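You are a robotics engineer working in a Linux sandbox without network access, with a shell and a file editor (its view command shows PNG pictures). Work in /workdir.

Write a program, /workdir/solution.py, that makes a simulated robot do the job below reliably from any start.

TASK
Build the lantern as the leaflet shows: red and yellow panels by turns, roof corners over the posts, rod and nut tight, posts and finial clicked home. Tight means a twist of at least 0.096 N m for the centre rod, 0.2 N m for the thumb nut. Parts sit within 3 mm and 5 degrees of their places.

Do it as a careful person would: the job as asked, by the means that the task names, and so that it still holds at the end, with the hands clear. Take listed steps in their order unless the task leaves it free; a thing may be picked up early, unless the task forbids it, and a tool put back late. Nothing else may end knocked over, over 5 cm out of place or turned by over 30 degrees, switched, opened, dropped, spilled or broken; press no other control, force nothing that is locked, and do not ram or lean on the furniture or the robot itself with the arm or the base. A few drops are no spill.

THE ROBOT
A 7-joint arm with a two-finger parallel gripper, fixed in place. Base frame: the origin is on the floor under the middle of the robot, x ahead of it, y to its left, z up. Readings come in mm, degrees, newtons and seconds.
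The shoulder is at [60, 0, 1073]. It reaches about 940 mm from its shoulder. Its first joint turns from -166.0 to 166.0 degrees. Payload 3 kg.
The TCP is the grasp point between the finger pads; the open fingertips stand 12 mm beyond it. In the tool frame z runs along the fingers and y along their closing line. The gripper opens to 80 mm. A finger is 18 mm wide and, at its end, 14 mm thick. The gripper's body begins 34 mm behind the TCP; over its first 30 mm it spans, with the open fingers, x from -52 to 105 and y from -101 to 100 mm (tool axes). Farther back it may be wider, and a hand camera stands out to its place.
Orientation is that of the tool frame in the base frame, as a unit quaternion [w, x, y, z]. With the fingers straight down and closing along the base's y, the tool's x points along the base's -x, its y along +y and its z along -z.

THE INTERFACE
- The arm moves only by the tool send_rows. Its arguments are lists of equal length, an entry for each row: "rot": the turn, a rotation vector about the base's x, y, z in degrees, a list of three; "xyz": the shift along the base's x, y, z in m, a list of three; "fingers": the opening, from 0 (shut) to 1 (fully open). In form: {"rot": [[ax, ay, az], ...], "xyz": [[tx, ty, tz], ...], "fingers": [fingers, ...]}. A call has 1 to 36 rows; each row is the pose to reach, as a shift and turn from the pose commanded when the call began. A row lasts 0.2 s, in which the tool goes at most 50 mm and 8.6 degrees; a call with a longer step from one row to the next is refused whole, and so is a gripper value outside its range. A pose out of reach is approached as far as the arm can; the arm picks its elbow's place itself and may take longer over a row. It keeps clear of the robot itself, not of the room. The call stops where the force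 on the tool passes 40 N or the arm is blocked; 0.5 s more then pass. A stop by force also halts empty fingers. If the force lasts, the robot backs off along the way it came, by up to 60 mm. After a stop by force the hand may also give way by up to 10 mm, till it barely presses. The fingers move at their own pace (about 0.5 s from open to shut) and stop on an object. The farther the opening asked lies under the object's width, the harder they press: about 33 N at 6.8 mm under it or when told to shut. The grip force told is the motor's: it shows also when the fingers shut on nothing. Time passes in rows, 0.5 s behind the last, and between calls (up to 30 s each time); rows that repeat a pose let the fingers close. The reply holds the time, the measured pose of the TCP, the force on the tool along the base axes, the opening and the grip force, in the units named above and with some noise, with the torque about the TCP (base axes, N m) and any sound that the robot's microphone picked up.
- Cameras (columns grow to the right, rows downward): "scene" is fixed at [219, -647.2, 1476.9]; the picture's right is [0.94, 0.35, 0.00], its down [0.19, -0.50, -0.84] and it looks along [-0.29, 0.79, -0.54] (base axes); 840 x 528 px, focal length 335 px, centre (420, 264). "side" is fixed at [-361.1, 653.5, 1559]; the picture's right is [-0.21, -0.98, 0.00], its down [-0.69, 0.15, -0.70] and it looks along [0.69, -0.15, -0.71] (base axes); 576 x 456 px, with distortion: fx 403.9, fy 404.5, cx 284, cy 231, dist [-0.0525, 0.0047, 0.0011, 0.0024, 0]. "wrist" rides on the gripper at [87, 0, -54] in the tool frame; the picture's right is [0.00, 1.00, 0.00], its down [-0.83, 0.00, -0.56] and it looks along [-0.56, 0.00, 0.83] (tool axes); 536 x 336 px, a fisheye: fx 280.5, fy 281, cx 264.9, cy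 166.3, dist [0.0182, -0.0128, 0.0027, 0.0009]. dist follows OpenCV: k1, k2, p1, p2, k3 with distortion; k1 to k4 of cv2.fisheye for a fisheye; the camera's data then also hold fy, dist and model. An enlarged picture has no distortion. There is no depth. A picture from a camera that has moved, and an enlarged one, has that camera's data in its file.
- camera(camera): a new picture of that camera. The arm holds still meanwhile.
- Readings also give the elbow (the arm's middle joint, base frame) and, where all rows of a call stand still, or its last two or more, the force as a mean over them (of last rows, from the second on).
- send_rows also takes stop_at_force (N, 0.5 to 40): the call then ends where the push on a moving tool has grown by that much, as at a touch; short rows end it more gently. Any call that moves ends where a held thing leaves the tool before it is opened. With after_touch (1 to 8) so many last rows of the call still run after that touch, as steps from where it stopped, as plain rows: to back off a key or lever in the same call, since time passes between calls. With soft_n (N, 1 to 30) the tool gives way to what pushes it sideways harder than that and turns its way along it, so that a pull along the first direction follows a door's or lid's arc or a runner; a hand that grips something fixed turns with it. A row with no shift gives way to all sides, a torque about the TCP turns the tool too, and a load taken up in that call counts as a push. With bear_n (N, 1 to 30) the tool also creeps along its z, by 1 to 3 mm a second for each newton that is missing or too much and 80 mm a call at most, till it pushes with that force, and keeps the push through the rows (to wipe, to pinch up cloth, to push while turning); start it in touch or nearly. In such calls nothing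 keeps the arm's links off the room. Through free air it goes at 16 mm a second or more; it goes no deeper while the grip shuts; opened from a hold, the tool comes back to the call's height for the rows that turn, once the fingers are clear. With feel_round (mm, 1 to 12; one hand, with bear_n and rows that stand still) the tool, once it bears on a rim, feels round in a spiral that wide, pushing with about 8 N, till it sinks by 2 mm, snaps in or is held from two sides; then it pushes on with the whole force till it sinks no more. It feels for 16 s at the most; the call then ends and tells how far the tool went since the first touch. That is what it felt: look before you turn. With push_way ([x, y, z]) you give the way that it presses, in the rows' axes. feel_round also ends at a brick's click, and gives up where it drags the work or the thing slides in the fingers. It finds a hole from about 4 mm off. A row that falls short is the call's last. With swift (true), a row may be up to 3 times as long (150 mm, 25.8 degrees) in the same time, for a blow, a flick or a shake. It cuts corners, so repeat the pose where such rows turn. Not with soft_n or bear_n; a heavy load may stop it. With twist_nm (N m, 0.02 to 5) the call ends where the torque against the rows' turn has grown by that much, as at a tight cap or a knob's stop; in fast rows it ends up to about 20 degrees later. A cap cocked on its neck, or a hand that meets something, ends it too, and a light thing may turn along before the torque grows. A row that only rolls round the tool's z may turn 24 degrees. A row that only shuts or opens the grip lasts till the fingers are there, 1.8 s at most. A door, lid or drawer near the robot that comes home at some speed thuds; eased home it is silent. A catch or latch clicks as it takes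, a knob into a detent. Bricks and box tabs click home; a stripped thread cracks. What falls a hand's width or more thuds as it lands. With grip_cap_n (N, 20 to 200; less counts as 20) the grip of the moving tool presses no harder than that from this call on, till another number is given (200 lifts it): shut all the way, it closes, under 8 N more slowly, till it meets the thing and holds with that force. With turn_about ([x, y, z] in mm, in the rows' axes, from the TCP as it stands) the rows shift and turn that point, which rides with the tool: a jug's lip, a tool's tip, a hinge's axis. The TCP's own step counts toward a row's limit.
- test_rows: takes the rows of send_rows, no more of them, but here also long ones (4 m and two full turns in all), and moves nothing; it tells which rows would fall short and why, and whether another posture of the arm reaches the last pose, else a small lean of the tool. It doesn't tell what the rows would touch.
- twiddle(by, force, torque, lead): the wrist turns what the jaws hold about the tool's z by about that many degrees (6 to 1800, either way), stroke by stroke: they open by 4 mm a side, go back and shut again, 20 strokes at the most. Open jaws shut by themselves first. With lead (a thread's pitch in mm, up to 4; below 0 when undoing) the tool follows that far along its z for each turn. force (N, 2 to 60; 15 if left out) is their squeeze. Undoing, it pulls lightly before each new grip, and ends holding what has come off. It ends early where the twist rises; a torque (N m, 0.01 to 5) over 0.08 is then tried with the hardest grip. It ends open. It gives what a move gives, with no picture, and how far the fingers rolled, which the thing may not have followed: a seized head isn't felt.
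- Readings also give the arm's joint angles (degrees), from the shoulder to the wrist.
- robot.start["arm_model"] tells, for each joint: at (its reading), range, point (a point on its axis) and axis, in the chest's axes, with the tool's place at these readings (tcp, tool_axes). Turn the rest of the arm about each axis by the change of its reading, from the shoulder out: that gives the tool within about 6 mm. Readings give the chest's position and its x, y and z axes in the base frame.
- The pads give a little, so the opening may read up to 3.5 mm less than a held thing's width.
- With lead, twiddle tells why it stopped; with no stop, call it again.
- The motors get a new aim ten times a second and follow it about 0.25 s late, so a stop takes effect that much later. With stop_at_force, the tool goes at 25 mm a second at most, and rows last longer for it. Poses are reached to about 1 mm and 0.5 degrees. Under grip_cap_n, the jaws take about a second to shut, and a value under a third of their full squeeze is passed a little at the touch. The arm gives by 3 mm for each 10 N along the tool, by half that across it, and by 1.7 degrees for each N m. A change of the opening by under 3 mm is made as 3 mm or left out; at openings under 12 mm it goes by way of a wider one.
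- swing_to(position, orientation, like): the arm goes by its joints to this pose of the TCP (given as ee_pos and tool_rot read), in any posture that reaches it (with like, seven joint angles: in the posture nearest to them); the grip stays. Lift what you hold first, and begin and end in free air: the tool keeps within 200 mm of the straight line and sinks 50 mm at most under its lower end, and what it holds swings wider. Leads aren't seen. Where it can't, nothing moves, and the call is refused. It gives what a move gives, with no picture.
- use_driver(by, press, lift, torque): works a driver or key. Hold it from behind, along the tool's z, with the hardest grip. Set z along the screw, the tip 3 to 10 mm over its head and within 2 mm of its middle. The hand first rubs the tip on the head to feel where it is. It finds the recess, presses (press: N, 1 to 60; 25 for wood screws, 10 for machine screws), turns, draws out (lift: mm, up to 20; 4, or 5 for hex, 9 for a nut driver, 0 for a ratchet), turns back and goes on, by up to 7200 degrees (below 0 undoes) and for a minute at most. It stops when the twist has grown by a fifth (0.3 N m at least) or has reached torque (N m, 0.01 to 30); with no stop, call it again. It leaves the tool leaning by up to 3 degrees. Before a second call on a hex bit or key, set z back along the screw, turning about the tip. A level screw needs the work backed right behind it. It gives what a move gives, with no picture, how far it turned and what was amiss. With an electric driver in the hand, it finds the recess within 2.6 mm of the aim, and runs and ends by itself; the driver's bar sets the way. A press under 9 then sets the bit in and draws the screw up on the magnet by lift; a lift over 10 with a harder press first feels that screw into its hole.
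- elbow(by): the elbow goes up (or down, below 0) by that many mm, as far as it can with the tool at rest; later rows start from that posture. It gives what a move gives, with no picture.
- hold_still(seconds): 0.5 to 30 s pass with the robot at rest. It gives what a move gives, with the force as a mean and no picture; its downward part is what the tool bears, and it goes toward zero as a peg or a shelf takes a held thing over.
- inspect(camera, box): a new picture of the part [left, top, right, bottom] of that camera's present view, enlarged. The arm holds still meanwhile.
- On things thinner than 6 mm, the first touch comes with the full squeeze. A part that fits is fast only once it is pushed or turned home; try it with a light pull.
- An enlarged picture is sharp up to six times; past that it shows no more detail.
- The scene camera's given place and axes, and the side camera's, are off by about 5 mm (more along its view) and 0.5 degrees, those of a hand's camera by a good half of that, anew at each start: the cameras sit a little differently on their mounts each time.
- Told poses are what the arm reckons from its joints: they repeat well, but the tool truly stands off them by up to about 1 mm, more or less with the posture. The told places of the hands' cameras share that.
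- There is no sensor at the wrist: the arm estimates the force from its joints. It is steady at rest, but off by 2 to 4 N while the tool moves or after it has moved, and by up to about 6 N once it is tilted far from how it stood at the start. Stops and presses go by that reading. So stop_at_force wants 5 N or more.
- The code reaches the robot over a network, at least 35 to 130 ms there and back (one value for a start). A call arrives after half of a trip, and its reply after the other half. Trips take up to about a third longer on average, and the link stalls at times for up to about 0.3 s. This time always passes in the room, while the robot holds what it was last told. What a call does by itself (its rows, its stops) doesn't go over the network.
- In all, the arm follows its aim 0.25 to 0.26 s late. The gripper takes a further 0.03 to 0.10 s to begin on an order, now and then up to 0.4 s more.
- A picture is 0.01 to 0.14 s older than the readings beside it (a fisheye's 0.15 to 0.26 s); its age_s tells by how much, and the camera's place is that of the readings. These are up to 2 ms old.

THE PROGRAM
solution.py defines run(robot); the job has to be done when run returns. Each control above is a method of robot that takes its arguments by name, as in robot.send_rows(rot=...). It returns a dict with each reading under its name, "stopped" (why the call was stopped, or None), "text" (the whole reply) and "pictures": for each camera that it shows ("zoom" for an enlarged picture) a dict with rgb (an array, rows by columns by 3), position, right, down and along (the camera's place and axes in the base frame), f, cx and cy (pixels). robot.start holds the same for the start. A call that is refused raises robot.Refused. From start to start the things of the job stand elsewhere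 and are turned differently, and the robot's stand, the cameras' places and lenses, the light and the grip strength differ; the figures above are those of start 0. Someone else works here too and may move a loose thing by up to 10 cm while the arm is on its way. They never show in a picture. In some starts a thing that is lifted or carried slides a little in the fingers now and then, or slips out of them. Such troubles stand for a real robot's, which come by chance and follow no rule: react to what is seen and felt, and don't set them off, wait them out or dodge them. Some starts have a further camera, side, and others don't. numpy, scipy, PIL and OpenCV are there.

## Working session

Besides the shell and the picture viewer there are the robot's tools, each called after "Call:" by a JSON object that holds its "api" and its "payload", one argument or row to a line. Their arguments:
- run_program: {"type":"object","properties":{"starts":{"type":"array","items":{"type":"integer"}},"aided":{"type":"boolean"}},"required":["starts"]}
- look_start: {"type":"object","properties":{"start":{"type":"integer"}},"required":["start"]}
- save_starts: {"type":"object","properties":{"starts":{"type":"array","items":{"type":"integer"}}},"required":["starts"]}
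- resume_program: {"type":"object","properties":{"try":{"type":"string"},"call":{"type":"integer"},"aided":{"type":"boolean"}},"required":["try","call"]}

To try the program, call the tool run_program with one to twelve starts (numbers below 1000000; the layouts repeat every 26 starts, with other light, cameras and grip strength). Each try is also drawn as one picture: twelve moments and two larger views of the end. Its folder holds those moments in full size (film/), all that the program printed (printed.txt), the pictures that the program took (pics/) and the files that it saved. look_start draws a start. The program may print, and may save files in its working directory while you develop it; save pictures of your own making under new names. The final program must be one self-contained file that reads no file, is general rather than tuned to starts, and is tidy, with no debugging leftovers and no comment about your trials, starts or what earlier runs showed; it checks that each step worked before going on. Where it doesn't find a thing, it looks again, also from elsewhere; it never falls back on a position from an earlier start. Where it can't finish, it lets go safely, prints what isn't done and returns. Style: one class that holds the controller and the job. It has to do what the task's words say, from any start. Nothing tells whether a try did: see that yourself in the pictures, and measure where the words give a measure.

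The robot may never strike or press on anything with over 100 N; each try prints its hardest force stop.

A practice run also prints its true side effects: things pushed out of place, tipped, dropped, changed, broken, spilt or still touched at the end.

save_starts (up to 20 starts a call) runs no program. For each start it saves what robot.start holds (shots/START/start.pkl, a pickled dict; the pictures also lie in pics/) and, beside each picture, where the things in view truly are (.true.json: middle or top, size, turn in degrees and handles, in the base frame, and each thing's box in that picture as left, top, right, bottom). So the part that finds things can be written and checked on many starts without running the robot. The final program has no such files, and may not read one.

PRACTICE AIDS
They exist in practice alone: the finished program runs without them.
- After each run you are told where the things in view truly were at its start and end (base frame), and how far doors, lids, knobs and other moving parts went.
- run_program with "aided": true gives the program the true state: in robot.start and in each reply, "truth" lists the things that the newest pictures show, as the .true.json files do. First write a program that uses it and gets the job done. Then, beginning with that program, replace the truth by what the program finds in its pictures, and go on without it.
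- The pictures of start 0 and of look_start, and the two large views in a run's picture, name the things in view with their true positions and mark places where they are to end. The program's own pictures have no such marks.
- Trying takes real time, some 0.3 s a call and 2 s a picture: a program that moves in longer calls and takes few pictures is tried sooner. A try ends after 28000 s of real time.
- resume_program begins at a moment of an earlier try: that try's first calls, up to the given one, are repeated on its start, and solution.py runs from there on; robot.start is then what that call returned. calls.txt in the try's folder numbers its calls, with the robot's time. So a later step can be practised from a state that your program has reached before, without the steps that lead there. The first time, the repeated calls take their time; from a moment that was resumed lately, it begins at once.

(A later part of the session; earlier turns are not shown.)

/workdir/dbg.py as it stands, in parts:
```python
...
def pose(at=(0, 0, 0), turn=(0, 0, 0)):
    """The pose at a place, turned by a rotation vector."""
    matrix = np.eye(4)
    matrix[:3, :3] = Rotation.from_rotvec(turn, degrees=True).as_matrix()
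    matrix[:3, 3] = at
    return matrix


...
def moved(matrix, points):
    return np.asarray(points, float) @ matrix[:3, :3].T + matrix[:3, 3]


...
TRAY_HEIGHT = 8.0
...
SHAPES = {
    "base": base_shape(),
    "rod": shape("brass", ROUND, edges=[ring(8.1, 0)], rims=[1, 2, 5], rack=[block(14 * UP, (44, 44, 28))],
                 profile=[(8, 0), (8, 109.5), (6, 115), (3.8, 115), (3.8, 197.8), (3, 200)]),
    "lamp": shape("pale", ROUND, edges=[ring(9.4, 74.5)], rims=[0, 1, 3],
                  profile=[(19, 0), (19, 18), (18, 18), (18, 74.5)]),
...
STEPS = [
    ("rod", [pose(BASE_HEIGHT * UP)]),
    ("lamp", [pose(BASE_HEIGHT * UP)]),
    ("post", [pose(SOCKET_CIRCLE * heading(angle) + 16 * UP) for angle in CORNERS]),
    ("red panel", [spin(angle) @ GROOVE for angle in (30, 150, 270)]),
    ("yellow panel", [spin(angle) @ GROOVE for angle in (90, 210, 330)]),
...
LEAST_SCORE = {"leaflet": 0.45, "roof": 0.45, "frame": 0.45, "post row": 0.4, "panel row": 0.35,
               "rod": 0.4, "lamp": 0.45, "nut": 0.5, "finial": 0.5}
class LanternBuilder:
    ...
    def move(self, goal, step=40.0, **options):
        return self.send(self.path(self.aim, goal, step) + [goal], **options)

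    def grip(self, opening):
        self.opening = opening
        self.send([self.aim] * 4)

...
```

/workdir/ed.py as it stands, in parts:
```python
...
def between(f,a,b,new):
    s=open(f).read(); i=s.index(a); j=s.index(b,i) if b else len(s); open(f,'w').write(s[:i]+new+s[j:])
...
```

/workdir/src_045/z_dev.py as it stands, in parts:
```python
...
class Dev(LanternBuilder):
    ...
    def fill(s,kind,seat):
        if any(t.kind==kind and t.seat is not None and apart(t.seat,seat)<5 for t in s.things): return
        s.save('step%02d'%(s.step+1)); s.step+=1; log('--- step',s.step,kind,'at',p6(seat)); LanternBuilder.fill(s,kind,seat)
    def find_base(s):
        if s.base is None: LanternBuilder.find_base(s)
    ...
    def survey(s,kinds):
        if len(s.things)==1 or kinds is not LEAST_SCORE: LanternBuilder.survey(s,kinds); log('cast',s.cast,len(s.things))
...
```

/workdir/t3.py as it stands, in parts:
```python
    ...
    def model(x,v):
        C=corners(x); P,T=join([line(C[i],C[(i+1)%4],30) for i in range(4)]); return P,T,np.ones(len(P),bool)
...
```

Call:
{"api": "run_program", "payload": {
  "starts": [73,74,75,76,77,78,79,80,81,82,83,84]
}}

```text
start 73: the program ran to its end; ended at 1541 s after 691 calls; force stops 0; side effects: none; picture: runs/045_start73/film.png
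truly, at the start (base frame, mm): lantern base middle [463.0, 411.0, 763.0], turned -114.0 degrees; red panel middle [614.0, 300.0, 814.0], turned -135.0 degrees; yellow panel middle [721.0, 194.0, 814.0], turned -135.0 degrees; red panel middle [650.0, 264.0, 814.0], turned -135.0 degrees; yellow panel middle [756.0, 159.0, 814.0], turned -135.0 degrees; red panel middle [685.0, 229.0, 814.0], turned -135.0 degrees; yellow panel middle [792.0, 124.0, 814.0], turned -135.0 degrees; tube lamp middle [711.0, 90.0, 785.0], turned -68.0 degrees; spoked top frame middle [555.0, 147.0, 760.0], turned -45.0 degrees; lantern roof middle [198.0, 495.0, 772.0], turned -45.0 degrees; centre rod middle [134.0, 651.0, 848.0], turned 45.0 degrees; thumb nut middle [607.0, -35.0, 754.0], turned 101.0 degrees; roof finial middle [89.0, 579.0, 759.0], turned -142.0 degrees; corner post middle [188.0, 718.0, 820.0], turned 45.0 degrees; corner post middle [223.0, 682.0, 820.0], turned 45.0 degrees; corner post middle [258.0, 647.0, 820.0], turned 45.0 degrees
truly, at the end (base frame, mm): lantern base middle [462.0, 413.0, 763.0], turned -114.0 degrees; red panel middle [516.0, 453.0, 822.0], turned -54.0 degrees; yellow panel middle [454.0, 480.0, 822.0], turned -173.0 degrees; red panel middle [400.0, 440.0, 822.0], turned -114.0 degrees; yellow panel middle [524.0, 386.0, 822.0], turned -113.0 degrees; red panel middle [468.0, 346.0, 822.0], turned -174.0 degrees; yellow panel middle [408.0, 373.0, 822.0], turned -53.0 degrees; tube lamp middle [461.0, 414.0, 811.0], turned -32.0 degrees; spoked top frame middle [462.0, 413.0, 896.0], turned 7.0 degrees; lantern roof middle [462.0, 414.0, 925.0], turned -53.0 degrees; centre rod middle [462.0, 413.0, 875.0], turned 112.0 degrees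; thumb nut middle [462.0, 413.0, 955.0], turned -123.0 degrees; roof finial middle [462.0, 413.0, 981.0], turned -138.0 degrees; corner post middle [430.0, 342.0, 828.0], turned 5.0 degrees; corner post middle [384.0, 405.0, 828.0], turned 7.0 degrees; corner post middle [508.0, 350.0, 828.0], turned 22.0 degrees
The lantern is built.

start 74: the program ran to its end; ended at 1581 s after 690 calls; force stops 0; side effects: none; picture: runs/045_start74/film.png
truly, at the start (base frame, mm): lantern base middle [451.0, 398.0, 763.0], turned -56.0 degrees; red panel middle [640.0, 322.0, 814.0], turned -135.0 degrees; yellow panel middle [746.0, 216.0, 814.0], turned -135.0 degrees; red panel middle [675.0, 286.0, 814.0], turned -135.0 degrees; yellow panel middle [781.0, 180.0, 814.0], turned -135.0 degrees; red panel middle [711.0, 251.0, 814.0], turned -135.0 degrees; yellow panel middle [817.0, 145.0, 814.0], turned -135.0 degrees; tube lamp middle [751.0, 93.0, 785.0], turned -137.0 degrees; spoked top frame middle [580.0, 170.0, 760.0], turned -45.0 degrees; lantern roof middle [233.0, 530.0, 772.0], turned -45.0 degrees; centre rod middle [170.0, 686.0, 848.0], turned 45.0 degrees; thumb nut middle [669.0, 82.0, 754.0], turned 13.0 degrees; roof finial middle [103.0, 606.0, 759.0], turned -142.0 degrees; corner post middle [223.0, 753.0, 820.0], turned 45.0 degrees; corner post middle [258.0, 718.0, 820.0], turned 45.0 degrees; corner post middle [294.0, 682.0, 820.0], turned 45.0 degrees
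truly, at the end (base frame, mm): lantern base middle [451.0, 398.0, 763.0], turned -56.0 degrees; red panel middle [507.0, 435.0, 822.0], turned -57.0 degrees; yellow panel middle [447.0, 465.0, 822.0], turned -177.0 degrees; red panel middle [391.0, 428.0, 822.0], turned -117.0 degrees; yellow panel middle [512.0, 368.0, 822.0], turned -116.0 degrees; red panel middle [455.0, 330.0, 822.0], turned -177.0 degrees; yellow panel middle [395.0, 361.0, 822.0], turned -56.0 degrees; tube lamp middle [451.0, 397.0, 811.0], turned -118.0 degrees; spoked top frame middle [451.0, 398.0, 896.0], turned 4.0 degrees; lantern roof middle [451.0, 397.0, 925.0], turned -56.0 degrees; centre rod middle [451.0, 398.0, 875.0], turned 118.0 degrees; thumb nut middle [451.0, 398.0, 955.0], turned 119.0 degrees; roof finial middle [451.0, 398.0, 981.0], turned -124.0 degrees; corner post middle [416.0, 328.0, 828.0], turned 2.0 degrees; corner post middle [373.0, 393.0, 828.0], turned 3.0 degrees; corner post middle [494.0, 333.0, 828.0], turned 33.0 degrees
The lantern is built.

start 75: the program ran to its end; ended at 1722 s after 785 calls; force stops 0; side effects: none; picture: runs/045_start75/film.png
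truly, at the start (base frame, mm): lantern base middle [525.0, 367.0, 763.0], turned -29.0 degrees; red panel middle [658.0, 266.0, 814.0], turned -134.0 degrees; yellow panel middle [765.0, 161.0, 814.0], turned -134.0 degrees; red panel middle [694.0, 231.0, 814.0], turned -134.0 degrees; yellow panel middle [801.0, 126.0, 814.0], turned -134.0 degrees; red panel middle [730.0, 196.0, 814.0], turned -134.0 degrees; yellow panel middle [837.0, 92.0, 814.0], turned -134.0 degrees; tube lamp middle [739.0, 27.0, 785.0], turned -44.0 degrees; spoked top frame middle [600.0, 113.0, 760.0], turned -44.0 degrees; lantern roof middle [244.0, 477.0, 772.0], turned -46.0 degrees; centre rod middle [184.0, 634.0, 848.0], turned 44.0 degrees; thumb nut middle [778.0, 67.0, 754.0], turned 42.0 degrees; roof finial middle [125.0, 561.0, 759.0], turned -131.0 degrees; corner post middle [239.0, 700.0, 820.0], turned 44.0 degrees; corner post middle [273.0, 664.0, 820.0], turned 44.0 degrees; corner post middle [308.0, 628.0, 820.0], turned 44.0 degrees
truly, at the end (base frame, mm): lantern base middle [526.0, 365.0, 763.0], turned -30.0 degrees; red panel middle [560.0, 423.0, 822.0], turned -31.0 degrees; yellow panel middle [594.0, 364.0, 822.0], turned -91.0 degrees; red panel middle [559.0, 306.0, 822.0], turned -150.0 degrees; yellow panel middle [492.0, 423.0, 822.0], turned -150.0 degrees; red panel middle [459.0, 365.0, 822.0], turned -90.0 degrees; yellow panel middle [492.0, 307.0, 822.0], turned 150.0 degrees; tube lamp middle [526.0, 364.0, 811.0], turned 0.0 degrees; spoked top frame middle [526.0, 365.0, 896.0], turned -30.0 degrees; lantern roof middle [526.0, 365.0, 925.0], turned -90.0 degrees; centre rod middle [526.0, 365.0, 875.0], turned 107.0 degrees; thumb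 nut middle [526.0, 365.0, 955.0], turned 147.0 degrees; roof finial middle [526.0, 365.0, 981.0], turned -129.0 degrees; corner post middle [458.0, 326.0, 828.0], turned 14.0 degrees; corner post middle [526.0, 287.0, 828.0], turned 0.0 degrees; corner post middle [459.0, 404.0, 828.0], turned 44.0 degrees
Trying again, as the lamp does not come to rest on its seat.
Trying again, as the red panel does not come to rest on its seat.
Trying again, as the red panel does not come to rest on its seat.
Trying again, as the red panel met something.
The lantern is built.

start 76: the program ran to its end; ended at 1384 s after 616 calls; force stops 0; side effects: none; picture: runs/045_start76/film.png
truly, at the start (base frame, mm): lantern base middle [360.0, 441.0, 763.0], turned -153.0 degrees; red panel middle [535.0, 354.0, 814.0], turned -128.0 degrees; yellow panel middle [653.0, 261.0, 814.0], turned -128.0 degrees; red panel middle [574.0, 323.0, 814.0], turned -128.0 degrees; yellow panel middle [692.0, 230.0, 814.0], turned -128.0 degrees; red panel middle [613.0, 292.0, 814.0], turned -128.0 degrees; yellow panel middle [731.0, 199.0, 814.0], turned -128.0 degrees; tube lamp middle [617.0, 143.0, 785.0], turned -113.0 degrees; spoked top frame middle [493.0, 197.0, 760.0], turned -38.0 degrees; lantern roof middle [127.0, 566.0, 772.0], turned -45.0 degrees; centre rod middle [64.0, 721.0, 848.0], turned 45.0 degrees; thumb nut middle [549.0, 73.0, 754.0], turned 47.0 degrees; roof finial middle [-10.0, 647.0, 764.0], turned 45.0 degrees; corner post middle [117.0, 788.0, 820.0], turned 45.0 degrees; corner post middle [152.0, 753.0, 820.0], turned 45.0 degrees; corner post middle [188.0, 718.0, 820.0], turned 45.0 degrees
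truly, at the end (base frame, mm): lantern base middle [360.0, 441.0, 763.0], turned -153.0 degrees; red panel middle [395.0, 496.0, 822.0], turned -33.0 degrees; yellow panel middle [428.0, 438.0, 822.0], turned -93.0 degrees; red panel middle [391.0, 381.0, 822.0], turned -153.0 degrees; yellow panel middle [328.0, 501.0, 822.0], turned -152.0 degrees; red panel middle [293.0, 444.0, 822.0], turned -93.0 degrees; yellow panel middle [324.0, 384.0, 822.0], turned -33.0 degrees; tube lamp middle [359.0, 441.0, 811.0], turned -116.0 degrees; spoked top frame middle [360.0, 441.0, 896.0], turned 28.0 degrees; lantern roof middle [359.0, 442.0, 925.0], turned -94.0 degrees; centre rod middle [360.0, 441.0, 875.0], turned 123.0 degrees; thumb nut middle [360.0, 441.0, 955.0], turned 168.0 degrees; roof finial middle [360.0, 441.0, 981.0], turned -4.0 degrees; corner post middle [291.0, 405.0, 828.0], turned 26.0 degrees; corner post middle [357.0, 363.0, 828.0], turned 11.0 degrees; corner post middle [294.0, 483.0, 828.0], turned 26.0 degrees
The lantern is built.

start 77: the program ran to its end; ended at 1502 s after 690 calls; force stops 0; side effects: none; picture: runs/045_start77/film.png
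truly, at the start (base frame, mm): lantern base middle [453.0, 455.0, 763.0], turned 86.0 degrees; red panel middle [605.0, 357.0, 814.0], turned -135.0 degrees; yellow panel middle [711.0, 251.0, 814.0], turned -135.0 degrees; red panel middle [640.0, 322.0, 814.0], turned -135.0 degrees; yellow panel middle [746.0, 216.0, 814.0], turned -135.0 degrees; red panel middle [675.0, 286.0, 814.0], turned -135.0 degrees; yellow panel middle [781.0, 180.0, 814.0], turned -135.0 degrees; tube lamp middle [690.0, 141.0, 785.0], turned 41.0 degrees; spoked top frame middle [544.0, 205.0, 760.0], turned -45.0 degrees; lantern roof middle [198.0, 566.0, 772.0], turned -45.0 degrees; centre rod middle [134.0, 721.0, 848.0], turned 45.0 degrees; thumb nut middle [585.0, 31.0, 754.0], turned 98.0 degrees; roof finial middle [53.0, 620.0, 759.0], turned 69.0 degrees; corner post middle [187.0, 788.0, 820.0], turned 45.0 degrees; corner post middle [223.0, 753.0, 820.0], turned 45.0 degrees; corner post middle [258.0, 718.0, 820.0], turned 45.0 degrees
truly, at the end (base frame, mm): lantern base middle [453.0, 455.0, 763.0], turned 86.0 degrees; red panel middle [491.0, 511.0, 822.0], turned -34.0 degrees; yellow panel middle [521.0, 449.0, 822.0], turned -94.0 degrees; red panel middle [484.0, 394.0, 822.0], turned -154.0 degrees; yellow panel middle [424.0, 515.0, 822.0], turned -154.0 degrees; red panel middle [386.0, 459.0, 822.0], turned -94.0 degrees; yellow panel middle [416.0, 399.0, 822.0], turned -34.0 degrees; tube lamp middle [453.0, 454.0, 811.0], turned 82.0 degrees; spoked top frame middle [454.0, 455.0, 896.0], turned 26.0 degrees; lantern roof middle [454.0, 455.0, 925.0], turned -94.0 degrees; centre rod middle [453.0, 455.0, 875.0], turned 115.0 degrees; thumb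 nut middle [453.0, 455.0, 955.0], turned -163.0 degrees; roof finial middle [453.0, 455.0, 981.0], turned -90.0 degrees; corner post middle [383.0, 421.0, 828.0], turned 24.0 degrees; corner post middle [448.0, 377.0, 828.0], turned 9.0 degrees; corner post middle [389.0, 498.0, 828.0], turned 41.0 degrees
The lantern is built.

start 78: the program ran to its end; ended at 1705 s after 721 calls; force stops 0; side effects: none; picture: runs/045_start78/film.png
truly, at the start (base frame, mm): lantern base middle [444.0, 513.0, 763.0], turned -124.0 degrees; red panel middle [595.0, 412.0, 814.0], turned -133.0 degrees; yellow panel middle [704.0, 309.0, 814.0], turned -133.0 degrees; red panel middle [632.0, 378.0, 814.0], turned -133.0 degrees; yellow panel middle [741.0, 274.0, 814.0], turned -133.0 degrees; red panel middle [668.0, 343.0, 814.0], turned -133.0 degrees; yellow panel middle [777.0, 240.0, 814.0], turned -133.0 degrees; tube lamp middle [638.0, 130.0, 785.0], turned 79.0 degrees; spoked top frame middle [539.0, 258.0, 760.0], turned -43.0 degrees; lantern roof middle [198.0, 636.0, 772.0], turned -46.0 degrees; centre rod middle [137.0, 793.0, 848.0], turned 44.0 degrees; thumb nut middle [602.0, 85.0, 754.0], turned 56.0 degrees; roof finial middle [34.0, 696.0, 759.0], turned -135.0 degrees; corner post middle [191.0, 859.0, 820.0], turned 44.0 degrees; corner post middle [226.0, 823.0, 820.0], turned 44.0 degrees; corner post middle [260.0, 787.0, 820.0], turned 44.0 degrees
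truly, at the end (base frame, mm): lantern base middle [444.0, 513.0, 763.0], turned -124.0 degrees; red panel middle [449.0, 580.0, 822.0], turned 176.0 degrees; yellow panel middle [505.0, 541.0, 822.0], turned -64.0 degrees; red panel middle [500.0, 474.0, 822.0], turned -124.0 degrees; yellow panel middle [388.0, 550.0, 822.0], turned -124.0 degrees; red panel middle [384.0, 482.0, 822.0], turned -64.0 degrees; yellow panel middle [439.0, 445.0, 822.0], turned 175.0 degrees; tube lamp middle [445.0, 512.0, 811.0], turned 121.0 degrees; spoked top frame middle [444.0, 513.0, 896.0], turned -64.0 degrees; lantern roof middle [444.0, 513.0, 925.0], turned -67.0 degrees; centre rod middle [444.0, 513.0, 875.0], turned 122.0 degrees; thumb nut middle [444.0, 513.0, 955.0], turned 165.0 degrees; roof finial middle [444.0, 512.0, 981.0], turned -134.0 degrees; corner post middle [401.0, 448.0, 828.0], turned 9.0 degrees; corner post middle [366.0, 518.0, 828.0], turned 11.0 degrees; corner post middle [478.0, 442.0, 828.0], turned 26.0 degrees
Trying again, as the roof has turned with the nut.
The lantern is built.

start 79: the program ran to its end; ended at 356 s after 122 calls; force stops 0; side effects: none; picture: runs/045_start79/film.png
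truly, at the start (base frame, mm): lantern base middle [573.0, 429.0, 763.0], turned 6.0 degrees; red panel middle [711.0, 322.0, 814.0], turned -135.0 degrees; yellow panel middle [817.0, 215.0, 814.0], turned -135.0 degrees; red panel middle [746.0, 286.0, 814.0], turned -135.0 degrees; yellow panel middle [852.0, 180.0, 814.0], turned -135.0 degrees; red panel middle [781.0, 251.0, 814.0], turned -135.0 degrees; yellow panel middle [887.0, 145.0, 814.0], turned -135.0 degrees; tube lamp middle [776.0, 114.0, 785.0], turned 148.0 degrees; spoked top frame middle [651.0, 170.0, 760.0], turned -45.0 degrees; lantern roof middle [304.0, 530.0, 772.0], turned -45.0 degrees; centre rod middle [241.0, 686.0, 848.0], turned 45.0 degrees; thumb nut middle [725.0, 18.0, 754.0], turned 45.0 degrees; roof finial middle [167.0, 581.0, 759.0], turned -122.0 degrees; corner post middle [294.0, 753.0, 820.0], turned 45.0 degrees; corner post middle [329.0, 718.0, 820.0], turned 45.0 degrees; corner post middle [364.0, 682.0, 820.0], turned 45.0 degrees
truly, at the end (base frame, mm): lantern base middle [573.0, 429.0, 763.0], turned 6.0 degrees; red panel middle [711.0, 322.0, 814.0], turned -135.0 degrees; yellow panel middle [817.0, 216.0, 814.0], turned -135.0 degrees; red panel middle [746.0, 286.0, 814.0], turned -135.0 degrees; yellow panel middle [852.0, 180.0, 814.0], turned -135.0 degrees; red panel middle [782.0, 251.0, 814.0], turned -135.0 degrees; yellow panel middle [888.0, 145.0, 814.0], turned -135.0 degrees; tube lamp middle [777.0, 115.0, 785.0], turned 148.0 degrees; spoked top frame middle [651.0, 170.0, 760.0], turned -45.0 degrees; lantern roof middle [304.0, 530.0, 772.0], turned -45.0 degrees; centre rod middle [704.0, 371.0, 748.0], turned -45.0 degrees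; thumb nut middle [725.0, 18.0, 754.0], turned 45.0 degrees; roof finial middle [163.0, 583.0, 759.0], turned 172.0 degrees; corner post middle [294.0, 753.0, 820.0], turned 45.0 degrees; corner post middle [329.0, 718.0, 820.0], turned 45.0 degrees; corner post middle [364.0, 682.0, 820.0], turned 45.0 degrees
Trying again, as the rod slipped out of the fingers.
Trying again, as the fingers met something at the rod.
Trying again, as the fingers met something at the rod.
Trying again, as the fingers met something at the rod.
Trying again, as the fingers met something at the rod.
Trying again, as the fingers met something at the rod.
Stopped, as the rod could not be fitted. Not fitted: rod, lamp, post, post, post, post, post, post, red panel, red panel, red panel, yellow panel, yellow panel, yellow panel, frame, roof, nut, finial.

start 80: the program ran to its end; ended at 1434 s after 656 calls; force stops 0; side effects: none; picture: runs/045_start80/film.png
truly, at the start (base frame, mm): lantern base middle [408.0, 455.0, 763.0], turned -49.0 degrees; red panel middle [569.0, 392.0, 814.0], turned -135.0 degrees; yellow panel middle [675.0, 286.0, 814.0], turned -135.0 degrees; red panel middle [605.0, 357.0, 814.0], turned -135.0 degrees; yellow panel middle [711.0, 251.0, 814.0], turned -135.0 degrees; red panel middle [640.0, 322.0, 814.0], turned -135.0 degrees; yellow panel middle [746.0, 216.0, 814.0], turned -135.0 degrees; tube lamp middle [683.0, 177.0, 785.0], turned -90.0 degrees; spoked top frame middle [509.0, 240.0, 760.0], turned -45.0 degrees; lantern roof middle [189.0, 616.0, 772.0], turned -41.0 degrees; centre rod middle [114.0, 767.0, 848.0], turned 49.0 degrees; thumb nut middle [610.0, 155.0, 754.0], turned 115.0 degrees; roof finial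 middle [53.0, 668.0, 759.0], turned -149.0 degrees; corner post middle [162.0, 837.0, 820.0], turned 49.0 degrees; corner post middle [200.0, 805.0, 820.0], turned 49.0 degrees; corner post middle [238.0, 772.0, 820.0], turned 49.0 degrees
truly, at the end (base frame, mm): lantern base middle [408.0, 456.0, 763.0], turned -49.0 degrees; red panel middle [460.0, 499.0, 822.0], turned -49.0 degrees; yellow panel middle [397.0, 522.0, 822.0], turned -169.0 degrees; red panel middle [345.0, 478.0, 822.0], turned -109.0 degrees; yellow panel middle [472.0, 433.0, 822.0], turned -109.0 degrees; red panel middle [421.0, 390.0, 822.0], turned -169.0 degrees; yellow panel middle [357.0, 411.0, 822.0], turned -49.0 degrees; tube lamp middle [408.0, 457.0, 811.0], turned -48.0 degrees; spoked top frame middle [409.0, 456.0, 896.0], turned -50.0 degrees; lantern roof middle [408.0, 455.0, 925.0], turned -49.0 degrees; centre rod middle [408.0, 456.0, 875.0], turned 128.0 degrees; thumb nut middle [408.0, 456.0, 955.0], turned -176.0 degrees; roof finial middle [408.0, 456.0, 981.0], turned -87.0 degrees; corner post middle [383.0, 382.0, 828.0], turned 26.0 degrees; corner post middle [332.0, 441.0, 828.0], turned 26.0 degrees; corner post middle [459.0, 397.0, 828.0], turned 26.0 degrees
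Trying again, as the lamp does not come to rest on its seat.
The lantern is built.

start 81: the program ran to its end; ended at 1783 s after 725 calls; force stops 0; side effects: none; picture: runs/045_start81/film.png
truly, at the start (base frame, mm): lantern base middle [401.0, 460.0, 763.0], turned -156.0 degrees; red panel middle [534.0, 357.0, 814.0], turned -135.0 degrees; yellow panel middle [640.0, 251.0, 814.0], turned -135.0 degrees; red panel middle [569.0, 322.0, 814.0], turned -135.0 degrees; yellow panel middle [675.0, 216.0, 814.0], turned -135.0 degrees; red panel middle [605.0, 286.0, 814.0], turned -135.0 degrees; yellow panel middle [711.0, 180.0, 814.0], turned -135.0 degrees; tube lamp middle [599.0, 81.0, 785.0], turned 66.0 degrees; spoked top frame middle [474.0, 205.0, 760.0], turned -45.0 degrees; lantern roof middle [109.0, 567.0, 772.0], turned -121.0 degrees; centre rod middle [64.0, 721.0, 848.0], turned 45.0 degrees; thumb nut middle [548.0, 53.0, 754.0], turned 45.0 degrees; roof finial middle [-10.0, 647.0, 764.0], turned 45.0 degrees; corner post middle [117.0, 788.0, 820.0], turned 45.0 degrees; corner post middle [152.0, 753.0, 820.0], turned 45.0 degrees; corner post middle [188.0, 718.0, 820.0], turned 45.0 degrees
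truly, at the end (base frame, mm): lantern base middle [402.0, 459.0, 763.0], turned -156.0 degrees; red panel middle [442.0, 513.0, 822.0], turned -36.0 degrees; yellow panel middle [469.0, 452.0, 822.0], turned -96.0 degrees; red panel middle [429.0, 397.0, 822.0], turned -156.0 degrees; yellow panel middle [374.0, 521.0, 822.0], turned -156.0 degrees; red panel middle [335.0, 466.0, 822.0], turned -96.0 degrees; yellow panel middle [362.0, 404.0, 822.0], turned -36.0 degrees; tube lamp middle [402.0, 458.0, 811.0], turned 105.0 degrees; spoked top frame middle [402.0, 459.0, 896.0], turned -35.0 degrees; lantern roof middle [402.0, 459.0, 925.0], turned -158.0 degrees; centre rod middle [402.0, 459.0, 875.0], turned 113.0 degrees; thumb nut middle [402.0, 459.0, 955.0], turned 168.0 degrees; roof finial middle [402.0, 459.0, 981.0], turned -8.0 degrees; corner post middle [330.0, 427.0, 828.0], turned 22.0 degrees; corner post middle [394.0, 381.0, 828.0], turned 7.0 degrees; corner post middle [339.0, 505.0, 828.0], turned 22.0 degrees
Trying again, as the roof has turned with the nut.
The lantern is built.

start 82: the program ran to its end; ended at 2060 s after 1105 calls; force stops 0; side effects: none; picture: runs/045_start82/film.png
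truly, at the start (base frame, mm): lantern base middle [379.0, 477.0, 763.0], turned -52.0 degrees; red panel middle [569.0, 392.0, 814.0], turned -135.0 degrees; yellow panel middle [675.0, 286.0, 814.0], turned -135.0 degrees; red panel middle [605.0, 357.0, 814.0], turned -135.0 degrees; yellow panel middle [711.0, 251.0, 814.0], turned -135.0 degrees; red panel middle [640.0, 322.0, 814.0], turned -135.0 degrees; yellow panel middle [746.0, 216.0, 814.0], turned -135.0 degrees; tube lamp middle [680.0, 163.0, 785.0], turned 57.0 degrees; spoked top frame middle [509.0, 240.0, 760.0], turned -45.0 degrees; lantern roof middle [167.0, 611.0, 772.0], turned 128.0 degrees; centre rod middle [99.0, 757.0, 848.0], turned 45.0 degrees; thumb nut middle [577.0, 119.0, 754.0], turned 65.0 degrees; roof finial middle [25.0, 682.0, 764.0], turned 45.0 degrees; corner post middle [152.0, 824.0, 820.0], turned 45.0 degrees; corner post middle [187.0, 788.0, 820.0], turned 45.0 degrees; corner post middle [223.0, 753.0, 820.0], turned 45.0 degrees
truly, at the end (base frame, mm): lantern base middle [383.0, 473.0, 763.0], turned -54.0 degrees; red panel middle [438.0, 512.0, 822.0], turned -55.0 degrees; yellow panel middle [377.0, 540.0, 822.0], turned -175.0 degrees; red panel middle [321.0, 500.0, 822.0], turned -115.0 degrees; yellow panel middle [445.0, 445.0, 822.0], turned -114.0 degrees; red panel middle [389.0, 406.0, 822.0], turned -174.0 degrees; yellow panel middle [328.0, 433.0, 822.0], turned -55.0 degrees; tube lamp middle [383.0, 474.0, 811.0], turned 78.0 degrees; spoked top frame middle [384.0, 472.0, 896.0], turned -55.0 degrees; lantern roof middle [384.0, 472.0, 925.0], turned 124.0 degrees; centre rod middle [383.0, 473.0, 875.0], turned 127.0 degrees;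 thumb nut middle [383.0, 473.0, 955.0], turned 170.0 degrees; roof finial middle [383.0, 473.0, 981.0], turned 3.0 degrees; corner post middle [351.0, 402.0, 828.0], turned 4.0 degrees; corner post middle [306.0, 465.0, 828.0], turned 4.0 degrees; corner post middle [429.0, 409.0, 828.0], turned 19.0 degrees
Trying again, as the yellow panel does not go in.
Trying again, as the yellow panel does not go in.
Trying again, as the yellow panel does not go in.
Trying again, as the nut does not get down to its thread.
Trying again, as the nut does not get down to its thread.
Trying again, as the nut does not get down to its thread.
The lantern is built.

start 83: the program ran to its end; ended at 1535 s after 700 calls; force stops 0; side effects: none; picture: runs/045_start83/film.png
truly, at the start (base frame, mm): lantern base middle [509.0, 417.0, 763.0], turned -44.0 degrees; red panel middle [668.0, 347.0, 814.0], turned -135.0 degrees; yellow panel middle [775.0, 241.0, 814.0], turned -135.0 degrees; red panel middle [704.0, 312.0, 814.0], turned -135.0 degrees; yellow panel middle [811.0, 206.0, 814.0], turned -135.0 degrees; red panel middle [739.0, 276.0, 814.0], turned -135.0 degrees; yellow panel middle [846.0, 171.0, 814.0], turned -135.0 degrees; tube lamp middle [734.0, 83.0, 785.0], turned 115.0 degrees; spoked top frame middle [609.0, 194.0, 760.0], turned -45.0 degrees; lantern roof middle [246.0, 588.0, 772.0], turned 46.0 degrees; centre rod middle [205.0, 721.0, 848.0], turned 45.0 degrees; thumb nut middle [662.0, 65.0, 754.0], turned 22.0 degrees; roof finial middle [131.0, 647.0, 764.0], turned 45.0 degrees; corner post middle [258.0, 788.0, 820.0], turned 45.0 degrees; corner post middle [293.0, 753.0, 820.0], turned 45.0 degrees; corner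 post middle [329.0, 718.0, 820.0], turned 45.0 degrees
truly, at the end (base frame, mm): lantern base middle [510.0, 417.0, 763.0], turned -44.0 degrees; red panel middle [557.0, 465.0, 822.0], turned -43.0 degrees; yellow panel middle [575.0, 401.0, 822.0], turned -104.0 degrees; red panel middle [528.0, 352.0, 822.0], turned -163.0 degrees; yellow panel middle [491.0, 482.0, 822.0], turned -164.0 degrees; red panel middle [444.0, 433.0, 822.0], turned -104.0 degrees; yellow panel middle [462.0, 369.0, 822.0], turned -44.0 degrees; tube lamp middle [509.0, 416.0, 811.0], turned 145.0 degrees; spoked top frame middle [510.0, 417.0, 896.0], turned 16.0 degrees; lantern roof middle [509.0, 417.0, 925.0], turned 16.0 degrees; centre rod middle [510.0, 417.0, 875.0], turned 111.0 degrees; thumb nut middle [510.0, 417.0, 955.0], turned 88.0 degrees; roof finial middle [510.0, 417.0, 981.0], turned 1.0 degrees; corner post middle [435.0, 395.0, 828.0], turned 31.0 degrees; corner post middle [491.0, 341.0, 828.0], turned 15.0 degrees; corner post middle [453.0, 471.0, 828.0], turned 31.0 degrees
Trying again, as the post is badly held.
Letting go here, as the post is badly held.
The lantern is built.

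start 84: the program ran to its end; ended at 1503 s after 646 calls; force stops 0; side effects: none; picture: runs/045_start84/film.png
truly, at the start (base frame, mm): lantern base middle [496.0, 475.0, 763.0], turned 142.0 degrees; red panel middle [640.0, 394.0, 814.0], turned -126.0 degrees; yellow panel middle [761.0, 305.0, 814.0], turned -126.0 degrees; red panel middle [681.0, 364.0, 814.0], turned -126.0 degrees; yellow panel middle [802.0, 276.0, 814.0], turned -126.0 degrees; red panel middle [721.0, 335.0, 814.0], turned -126.0 degrees; yellow panel middle [842.0, 246.0, 814.0], turned -126.0 degrees; tube lamp middle [754.0, 201.0, 785.0], turned -161.0 degrees; spoked top frame middle [604.0, 235.0, 760.0], turned -36.0 degrees; lantern roof middle [253.0, 631.0, 772.0], turned -47.0 degrees; centre rod middle [196.0, 789.0, 848.0], turned 43.0 degrees; thumb nut middle [705.0, 126.0, 754.0], turned -4.0 degrees; roof finial middle [88.0, 667.0, 759.0], turned -88.0 degrees; corner post middle [251.0, 854.0, 820.0], turned 43.0 degrees; corner post middle [285.0, 817.0, 820.0], turned 43.0 degrees; corner post middle [319.0, 780.0, 820.0], turned 43.0 degrees
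truly, at the end (base frame, mm): lantern base middle [496.0, 476.0, 763.0], turned 142.0 degrees; red panel middle [538.0, 529.0, 822.0], turned -38.0 degrees; yellow panel middle [563.0, 466.0, 822.0], turned -98.0 degrees; red panel middle [521.0, 413.0, 822.0], turned -158.0 degrees; yellow panel middle [470.0, 538.0, 822.0], turned -158.0 degrees; red panel middle [429.0, 484.0, 822.0], turned -98.0 degrees; yellow panel middle [455.0, 422.0, 822.0], turned -38.0 degrees; tube lamp middle [495.0, 475.0, 811.0], turned -124.0 degrees; spoked top frame middle [496.0, 476.0, 896.0], turned 22.0 degrees; lantern roof middle [496.0, 475.0, 925.0], turned -98.0 degrees; centre rod middle [496.0, 476.0, 875.0], turned 131.0 degrees; thumb nut middle [496.0, 476.0, 955.0], turned 117.0 degrees; roof finial middle [496.0, 476.0, 981.0], turned -104.0 degrees; corner post middle [424.0, 446.0, 828.0], turned 7.0 degrees; corner post middle [485.0, 398.0, 828.0], turned 22.0 degrees; corner post middle [435.0, 524.0, 828.0], turned -8.0 degrees
The lantern is built.
```

```bash
cd /workdir; cp lantern.py good_045.py; ls runs/045_start79 runs/045_start79/film; ls runs/045_start79/pics | tail -30 | tr '\n' ' '; cat runs/045_start79/calls.txt | tr '\n' '|' | cut -c1-2500
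```

```text
runs/045_start79:
calls.txt
film
film.png
pics
printed.txt
solution.py

runs/045_start79/film:
00_0s.png
01_22s.png
02_44s.png
03_82s.png
04_93s.png
05_104s.png
06_129s.png
07_177s.png
08_221s.png
09_264s.png
10_323s.png
11_356s.png
087_zoom.json 087_zoom.png 089_zoom.json 089_zoom.png 093_zoom.json 093_zoom.png 101_zoom.json 101_zoom.png 103_zoom.json 103_zoom.png 105_zoom.json 105_zoom.png 109_zoom.json 109_zoom.png 116_zoom.json 116_zoom.png 119_zoom.json 119_zoom.png 121_zoom.json 121_zoom.png 125_zoom.json 125_zoom.png 132_zoom.json 132_zoom.png 134_zoom.json 134_zoom.png 137_zoom.json 137_zoom.png 141_zoom.json 141_zoom.png 1 2.2 s send_rows|2 2.2 s camera|3 4.4 s send_rows|4 4.5 s camera|5 16.0 s send_rows|6 16.0 s inspect|7 20.1 s send_rows|8 20.1 s inspect|9 22.1 s send_rows|10 22.1 s inspect|11 23.7 s send_rows|12 23.8 s inspect|13 27.8 s send_rows|14 27.8 s inspect|15 31.4 s send_rows|16 31.5 s inspect|17 38.4 s send_rows|18 41.5 s send_rows|19 41.6 s camera|20 44.2 s send_rows|21 44.2 s camera|22 46.4 s send_rows|23 46.4 s camera|24 76.5 s test_rows|25 81.1 s send_rows|26 81.1 s inspect|27 82.3 s send_rows|28 84.3 s send_rows|29 85.8 s send_rows|30 88.0 s send_rows|31 92.8 s send_rows|32 92.9 s inspect|33 93.1 s inspect|34 93.2 s inspect|35 98.9 s test_rows|36 102.9 s send_rows|37 104.5 s send_rows|38 106.0 s send_rows|39 110.7 s send_rows|40 112.7 s swing_to|41 115.3 s send_rows|42 115.3 s inspect|43 119.0 s send_rows|44 119.0 s inspect|45 121.8 s send_rows|46 121.8 s inspect|47 129.3 s send_rows|48 129.4 s camera|49 133.2 s send_rows|50 133.2 s camera|51 135.8 s send_rows|52 135.8 s camera|53 146.8 s send_rows|54 146.8 s inspect|55 150.5 s send_rows|56 150.5 s inspect|57 153.3 s send_rows|58 153.3 s inspect|59 176.7 s test_rows|60 179.5 s send_rows|61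 179.6 s inspect|62 180.6 s send_rows|63 182.6 s send_rows|64 183.5 s send_rows|65 184.9 s send_rows|66 186.4 s send_rows|67 189.8 s send_rows|68 189.9 s inspect|69 192.5 s send_rows|70 192.5 s inspect|71 195.3 s send_rows|72 195.4 s inspect|73 220.9 s test_rows|74 223.7 s send_rows|75 223.8 s inspect|76 224.8 s send_rows|77 226.9 s send_rows|78 227.8 s send_rows|79 229.2 s send_rows|80 230.7 s send_rows|81 234.5 s send_rows|82 234.6 s inspect|83 237.6 s send_rows|84 237.6 s inspect|85 240.4 s send_rows|86 240.4 s inspect|87 263.5 s test_rows|88 266.3 s send_rows|89 266.3 s inspect|90 267.4 s send_rows|91 269.4 s send_rows|92 270.4 s send_rows|93 271.7 s send_rows|94 273.3 s send_rows|95 276.6 s send_rows|96 276.7 s inspect|97 279.7 s send_rows|98 279.8 s inspect|99 283.2 s send_rows|100 283.2 s inspect|101 306.9 s test_rows|102 309.4 s send_rows|103 309.6 s inspect|104 310.6 s send_rows|105 312.6 s send_rows|106 313.6 s send_rows|107 315.0 s send_rows|108 316.6 s send_rows|109 320.1 s send_rows|110 320.2 s inspect|111 323.0 s send_rows|112 323.1 s inspect|113 326.4 s send_rows|114 326.5 s inspect|115 346.5 s test_rows|116 348.9 s send_rows|117 348.9 s inspect|118 350.0 s send_rows|119 352.0 s send_rows|120 353.0 s send_rows|121 354.3 s send_rows|122 355.9 s send_rows|
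```

View /workdir/runs/045_start79/film.png

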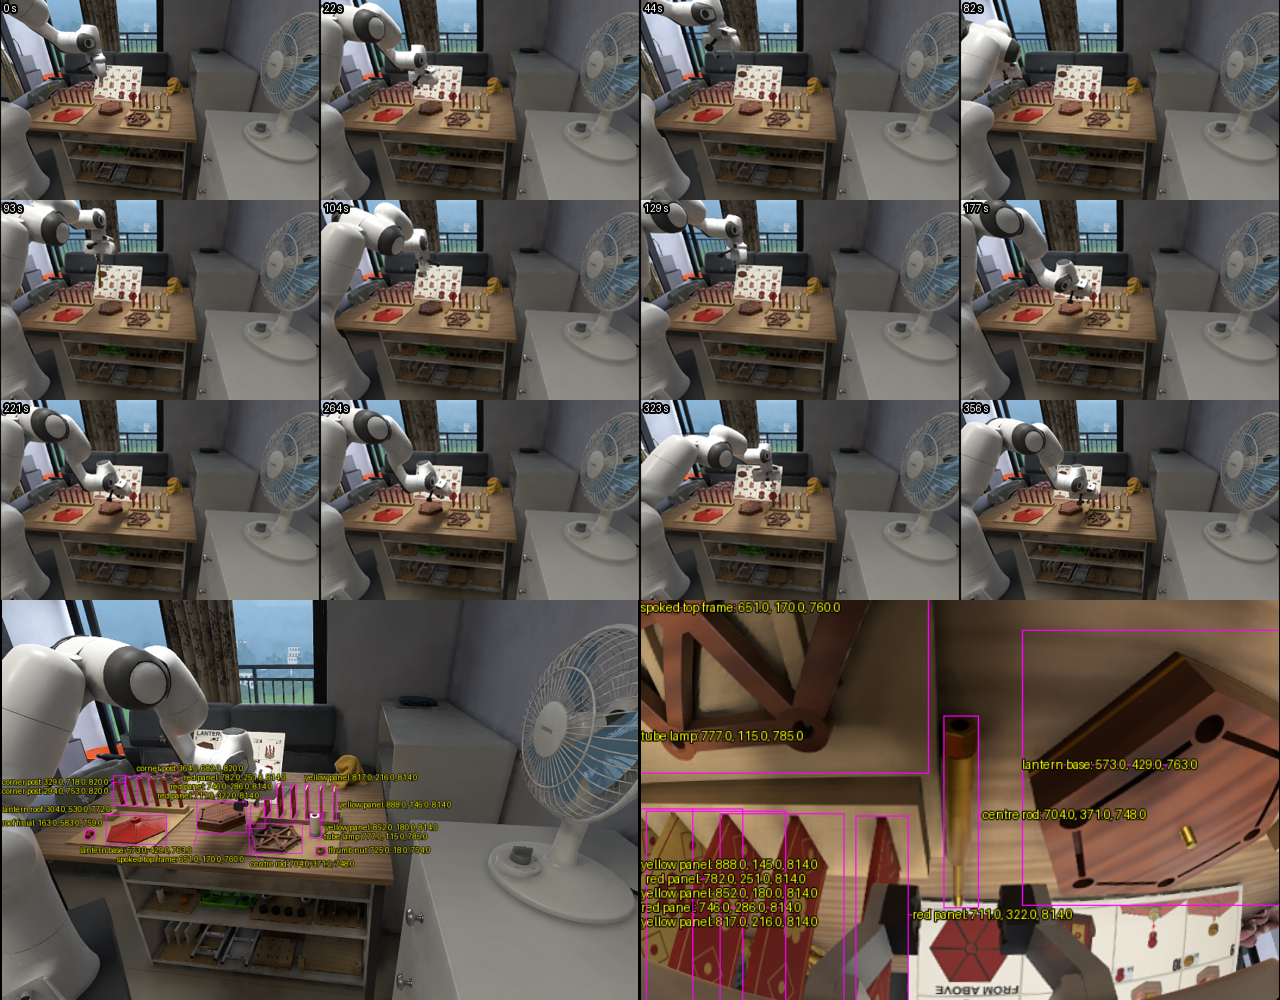

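View /workdir/runs/045_start82/film.png

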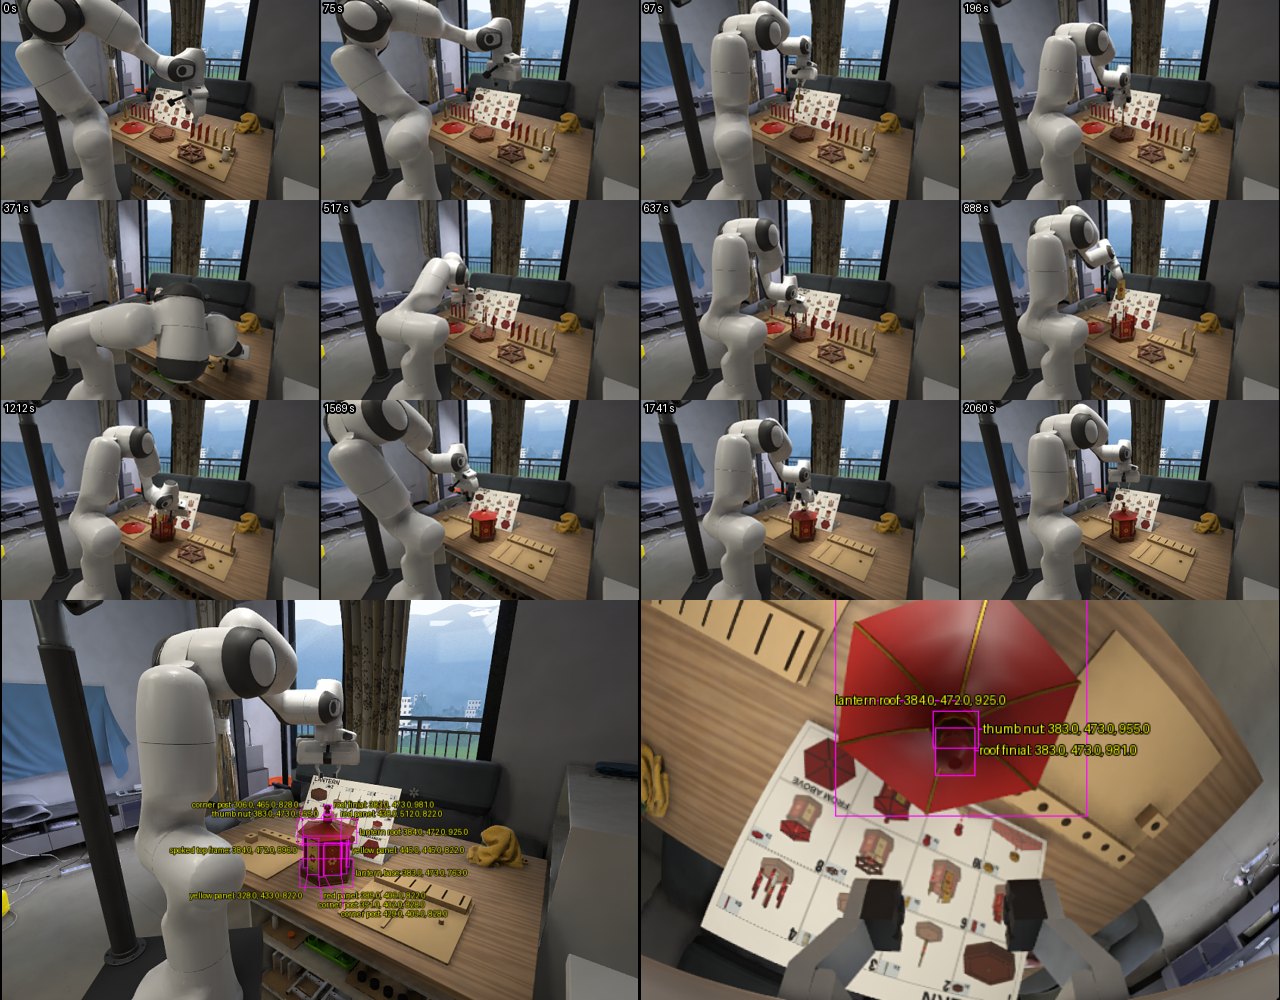

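```bash
cd /workdir && cat >> src/z_dev.py <<'EOF'

def lying(kind,centre,yaw,**k):
    def job(b):
        b.grip(80); b.find_base(); b.survey([n for n in LEAST_SCORE if n!=kind])
        b.things.append(SimpleNamespace(kind=kind,model=SHAPES[kind],seat=None,pose=pose(centre,(0,0,yaw))@pose(turn=(0,90,0))@pose(-SHAPES[kind].middle)))
        b.quick=True; b.fill(kind,dict(STEPS)[kind][0])
    return job
EOF
python3 - <<'EOF'
from ed import *
between(J,'''        if self.tool[2, 3] > there[2, 3] + 3:''','''        self.grip(0)
        self.held, self.hold''','''        short = self.tool[2, 3] - there[2, 3]
        beside_tray = moved(part.pose, part.model.skin)[:, 2].min() < self.table + TRAY_HEIGHT / 2
        if short > 3 + TRAY_HEIGHT * beside_tray:
            self.move(pose(30 * up) @ there)
            raise RuntimeError(f"the fingers met something at the {part.kind}")
        if short > 3:
            there = pose(self.tool[:3, 3] - there[:3, 3]) @ there
            self.move(there)
''')
EOF
bash mk.sh 'devrun(robot,None,lying("rod",(704,371,748),45))'; sed -n '/def pick/,/def check_grip/p' src/e_job.py
```

```text
    def pick(self, part, way, turn, grasp):
        """Takes the part and lifts it; the hand comes and goes as steeply as the fingers' faces allow."""
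        self.way, self.opening = way, way.width + way.spare
        closing = (part.pose @ turn @ grasp)[:3, 1]
        up = unit(UP - closing[2] * closing)
        self.travel(self.in_reach(pose(50 * up) @ part.pose @ turn @ grasp))
        view = self.look_at(moved(part.pose, part.model.skin))
        lean = 0.6 if way.racked else 0.1
        found = self.fit([view], part, part.pose, (2, 2, 0.3, lean, lean, 1.5))
        if found.support < 0.45:
            raise RuntimeError(f"the {part.kind} is not where it was")
        part.pose = self.origin = found.pose @ turn
        there = part.pose @ grasp
        self.move(pose(30 * up) @ there)
        if self.move(there, stop_at_force=12) and way.dip:
            self.move(raised(there, -way.dip), 0.7, stop_at_force=7)
        short = self.tool[2, 3] - there[2, 3]
        beside_tray = moved(part.pose, part.model.skin)[:, 2].min() < self.table + TRAY_HEIGHT / 2
        if short > 3 + TRAY_HEIGHT * beside_tray:
            self.move(pose(30 * up) @ there)
            raise RuntimeError(f"the fingers met something at the {part.kind}")
        if short > 3:
            there = pose(self.tool[:3, 3] - there[:3, 3]) @ there
            self.move(there)
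        self.grip(0)
        self.held, self.hold, self.clicked = part, inv(self.tool) @ part.pose, False
        self.hold[1, 3] -= moved(self.hold, grasp[:3, 3])[1]
        self.check_grip()
        if not self.move(pose(way.lift * up) @ there, 15, stop_at_force=20):
            raise RuntimeError(f"the {part.kind} is stuck")
        self.check_grip()

    def check_grip(self):
```

Call:
{"api": "resume_program", "payload": {
  "try": "045_start79",
  "call": 40,
  "aided": true
}}

```text
start 79: the program crashed; ended at 113 s after 0 calls; force stops 0; side effects: none; picture: runs/046_start79/film.png
truly, at the start (base frame, mm): lantern base middle [573.0, 429.0, 763.0], turned 6.0 degrees; red panel middle [711.0, 322.0, 814.0], turned -135.0 degrees; yellow panel middle [817.0, 215.0, 814.0], turned -135.0 degrees; red panel middle [746.0, 286.0, 814.0], turned -135.0 degrees; yellow panel middle [852.0, 180.0, 814.0], turned -135.0 degrees; red panel middle [781.0, 251.0, 814.0], turned -135.0 degrees; yellow panel middle [887.0, 145.0, 814.0], turned -135.0 degrees; tube lamp middle [776.0, 114.0, 785.0], turned 148.0 degrees; spoked top frame middle [651.0, 170.0, 760.0], turned -45.0 degrees; lantern roof middle [304.0, 530.0, 772.0], turned -45.0 degrees; centre rod middle [241.0, 686.0, 848.0], turned 45.0 degrees; thumb nut middle [725.0, 18.0, 754.0], turned 45.0 degrees; roof finial middle [167.0, 581.0, 759.0], turned -122.0 degrees; corner post middle [294.0, 753.0, 820.0], turned 45.0 degrees; corner post middle [329.0, 718.0, 820.0], turned 45.0 degrees; corner post middle [364.0, 682.0, 820.0], turned 45.0 degrees
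truly, at the end (base frame, mm): lantern base middle [573.0, 429.0, 763.0], turned 6.0 degrees; red panel middle [711.0, 322.0, 814.0], turned -135.0 degrees; yellow panel middle [817.0, 215.0, 814.0], turned -135.0 degrees; red panel middle [746.0, 286.0, 814.0], turned -135.0 degrees; yellow panel middle [852.0, 180.0, 814.0], turned -135.0 degrees; red panel middle [781.0, 251.0, 814.0], turned -135.0 degrees; yellow panel middle [887.0, 145.0, 814.0], turned -135.0 degrees; tube lamp middle [776.0, 114.0, 785.0], turned 148.0 degrees; spoked top frame middle [651.0, 170.0, 760.0], turned -45.0 degrees; lantern roof middle [304.0, 530.0, 772.0], turned -45.0 degrees; centre rod middle [704.0, 371.0, 748.0], turned -45.0 degrees; thumb nut middle [725.0, 18.0, 754.0], turned 45.0 degrees; roof finial middle [163.0, 583.0, 759.0], turned 172.0 degrees; corner post middle [294.0, 753.0, 820.0], turned 45.0 degrees; corner post middle [329.0, 718.0, 820.0], turned 45.0 degrees; corner post middle [364.0, 682.0, 820.0], turned 45.0 degrees
Traceback (most recent call last):
  File "solution.py", line 1943, in run
    devrun(robot,None,lying("rod",(704,371,748),45))
    ~~~~~~^^^^^^^^^^^^^^^^^^^^^^^^^^^^^^^^^^^^^^^^^^
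  File "solution.py", line 1906, in devrun
    b=Dev(robot,state)
  File "solution.py", line 1789, in __init__
    if state is None: LanternBuilder.__init__(s,Counted(robot))
                      ~~~~~~~~~~~~~~~~~~~~~~~^^^^^^^^^^^^^^^^^^
  File "solution.py", line 735, in __init__
    self.wide_view = self.view_of(robot.start["pictures"]["wrist"])
                                  ~~~~~~~~~~~~~~~~~~~~~~~^^^^^^^^^
KeyError: 'wrist'
```

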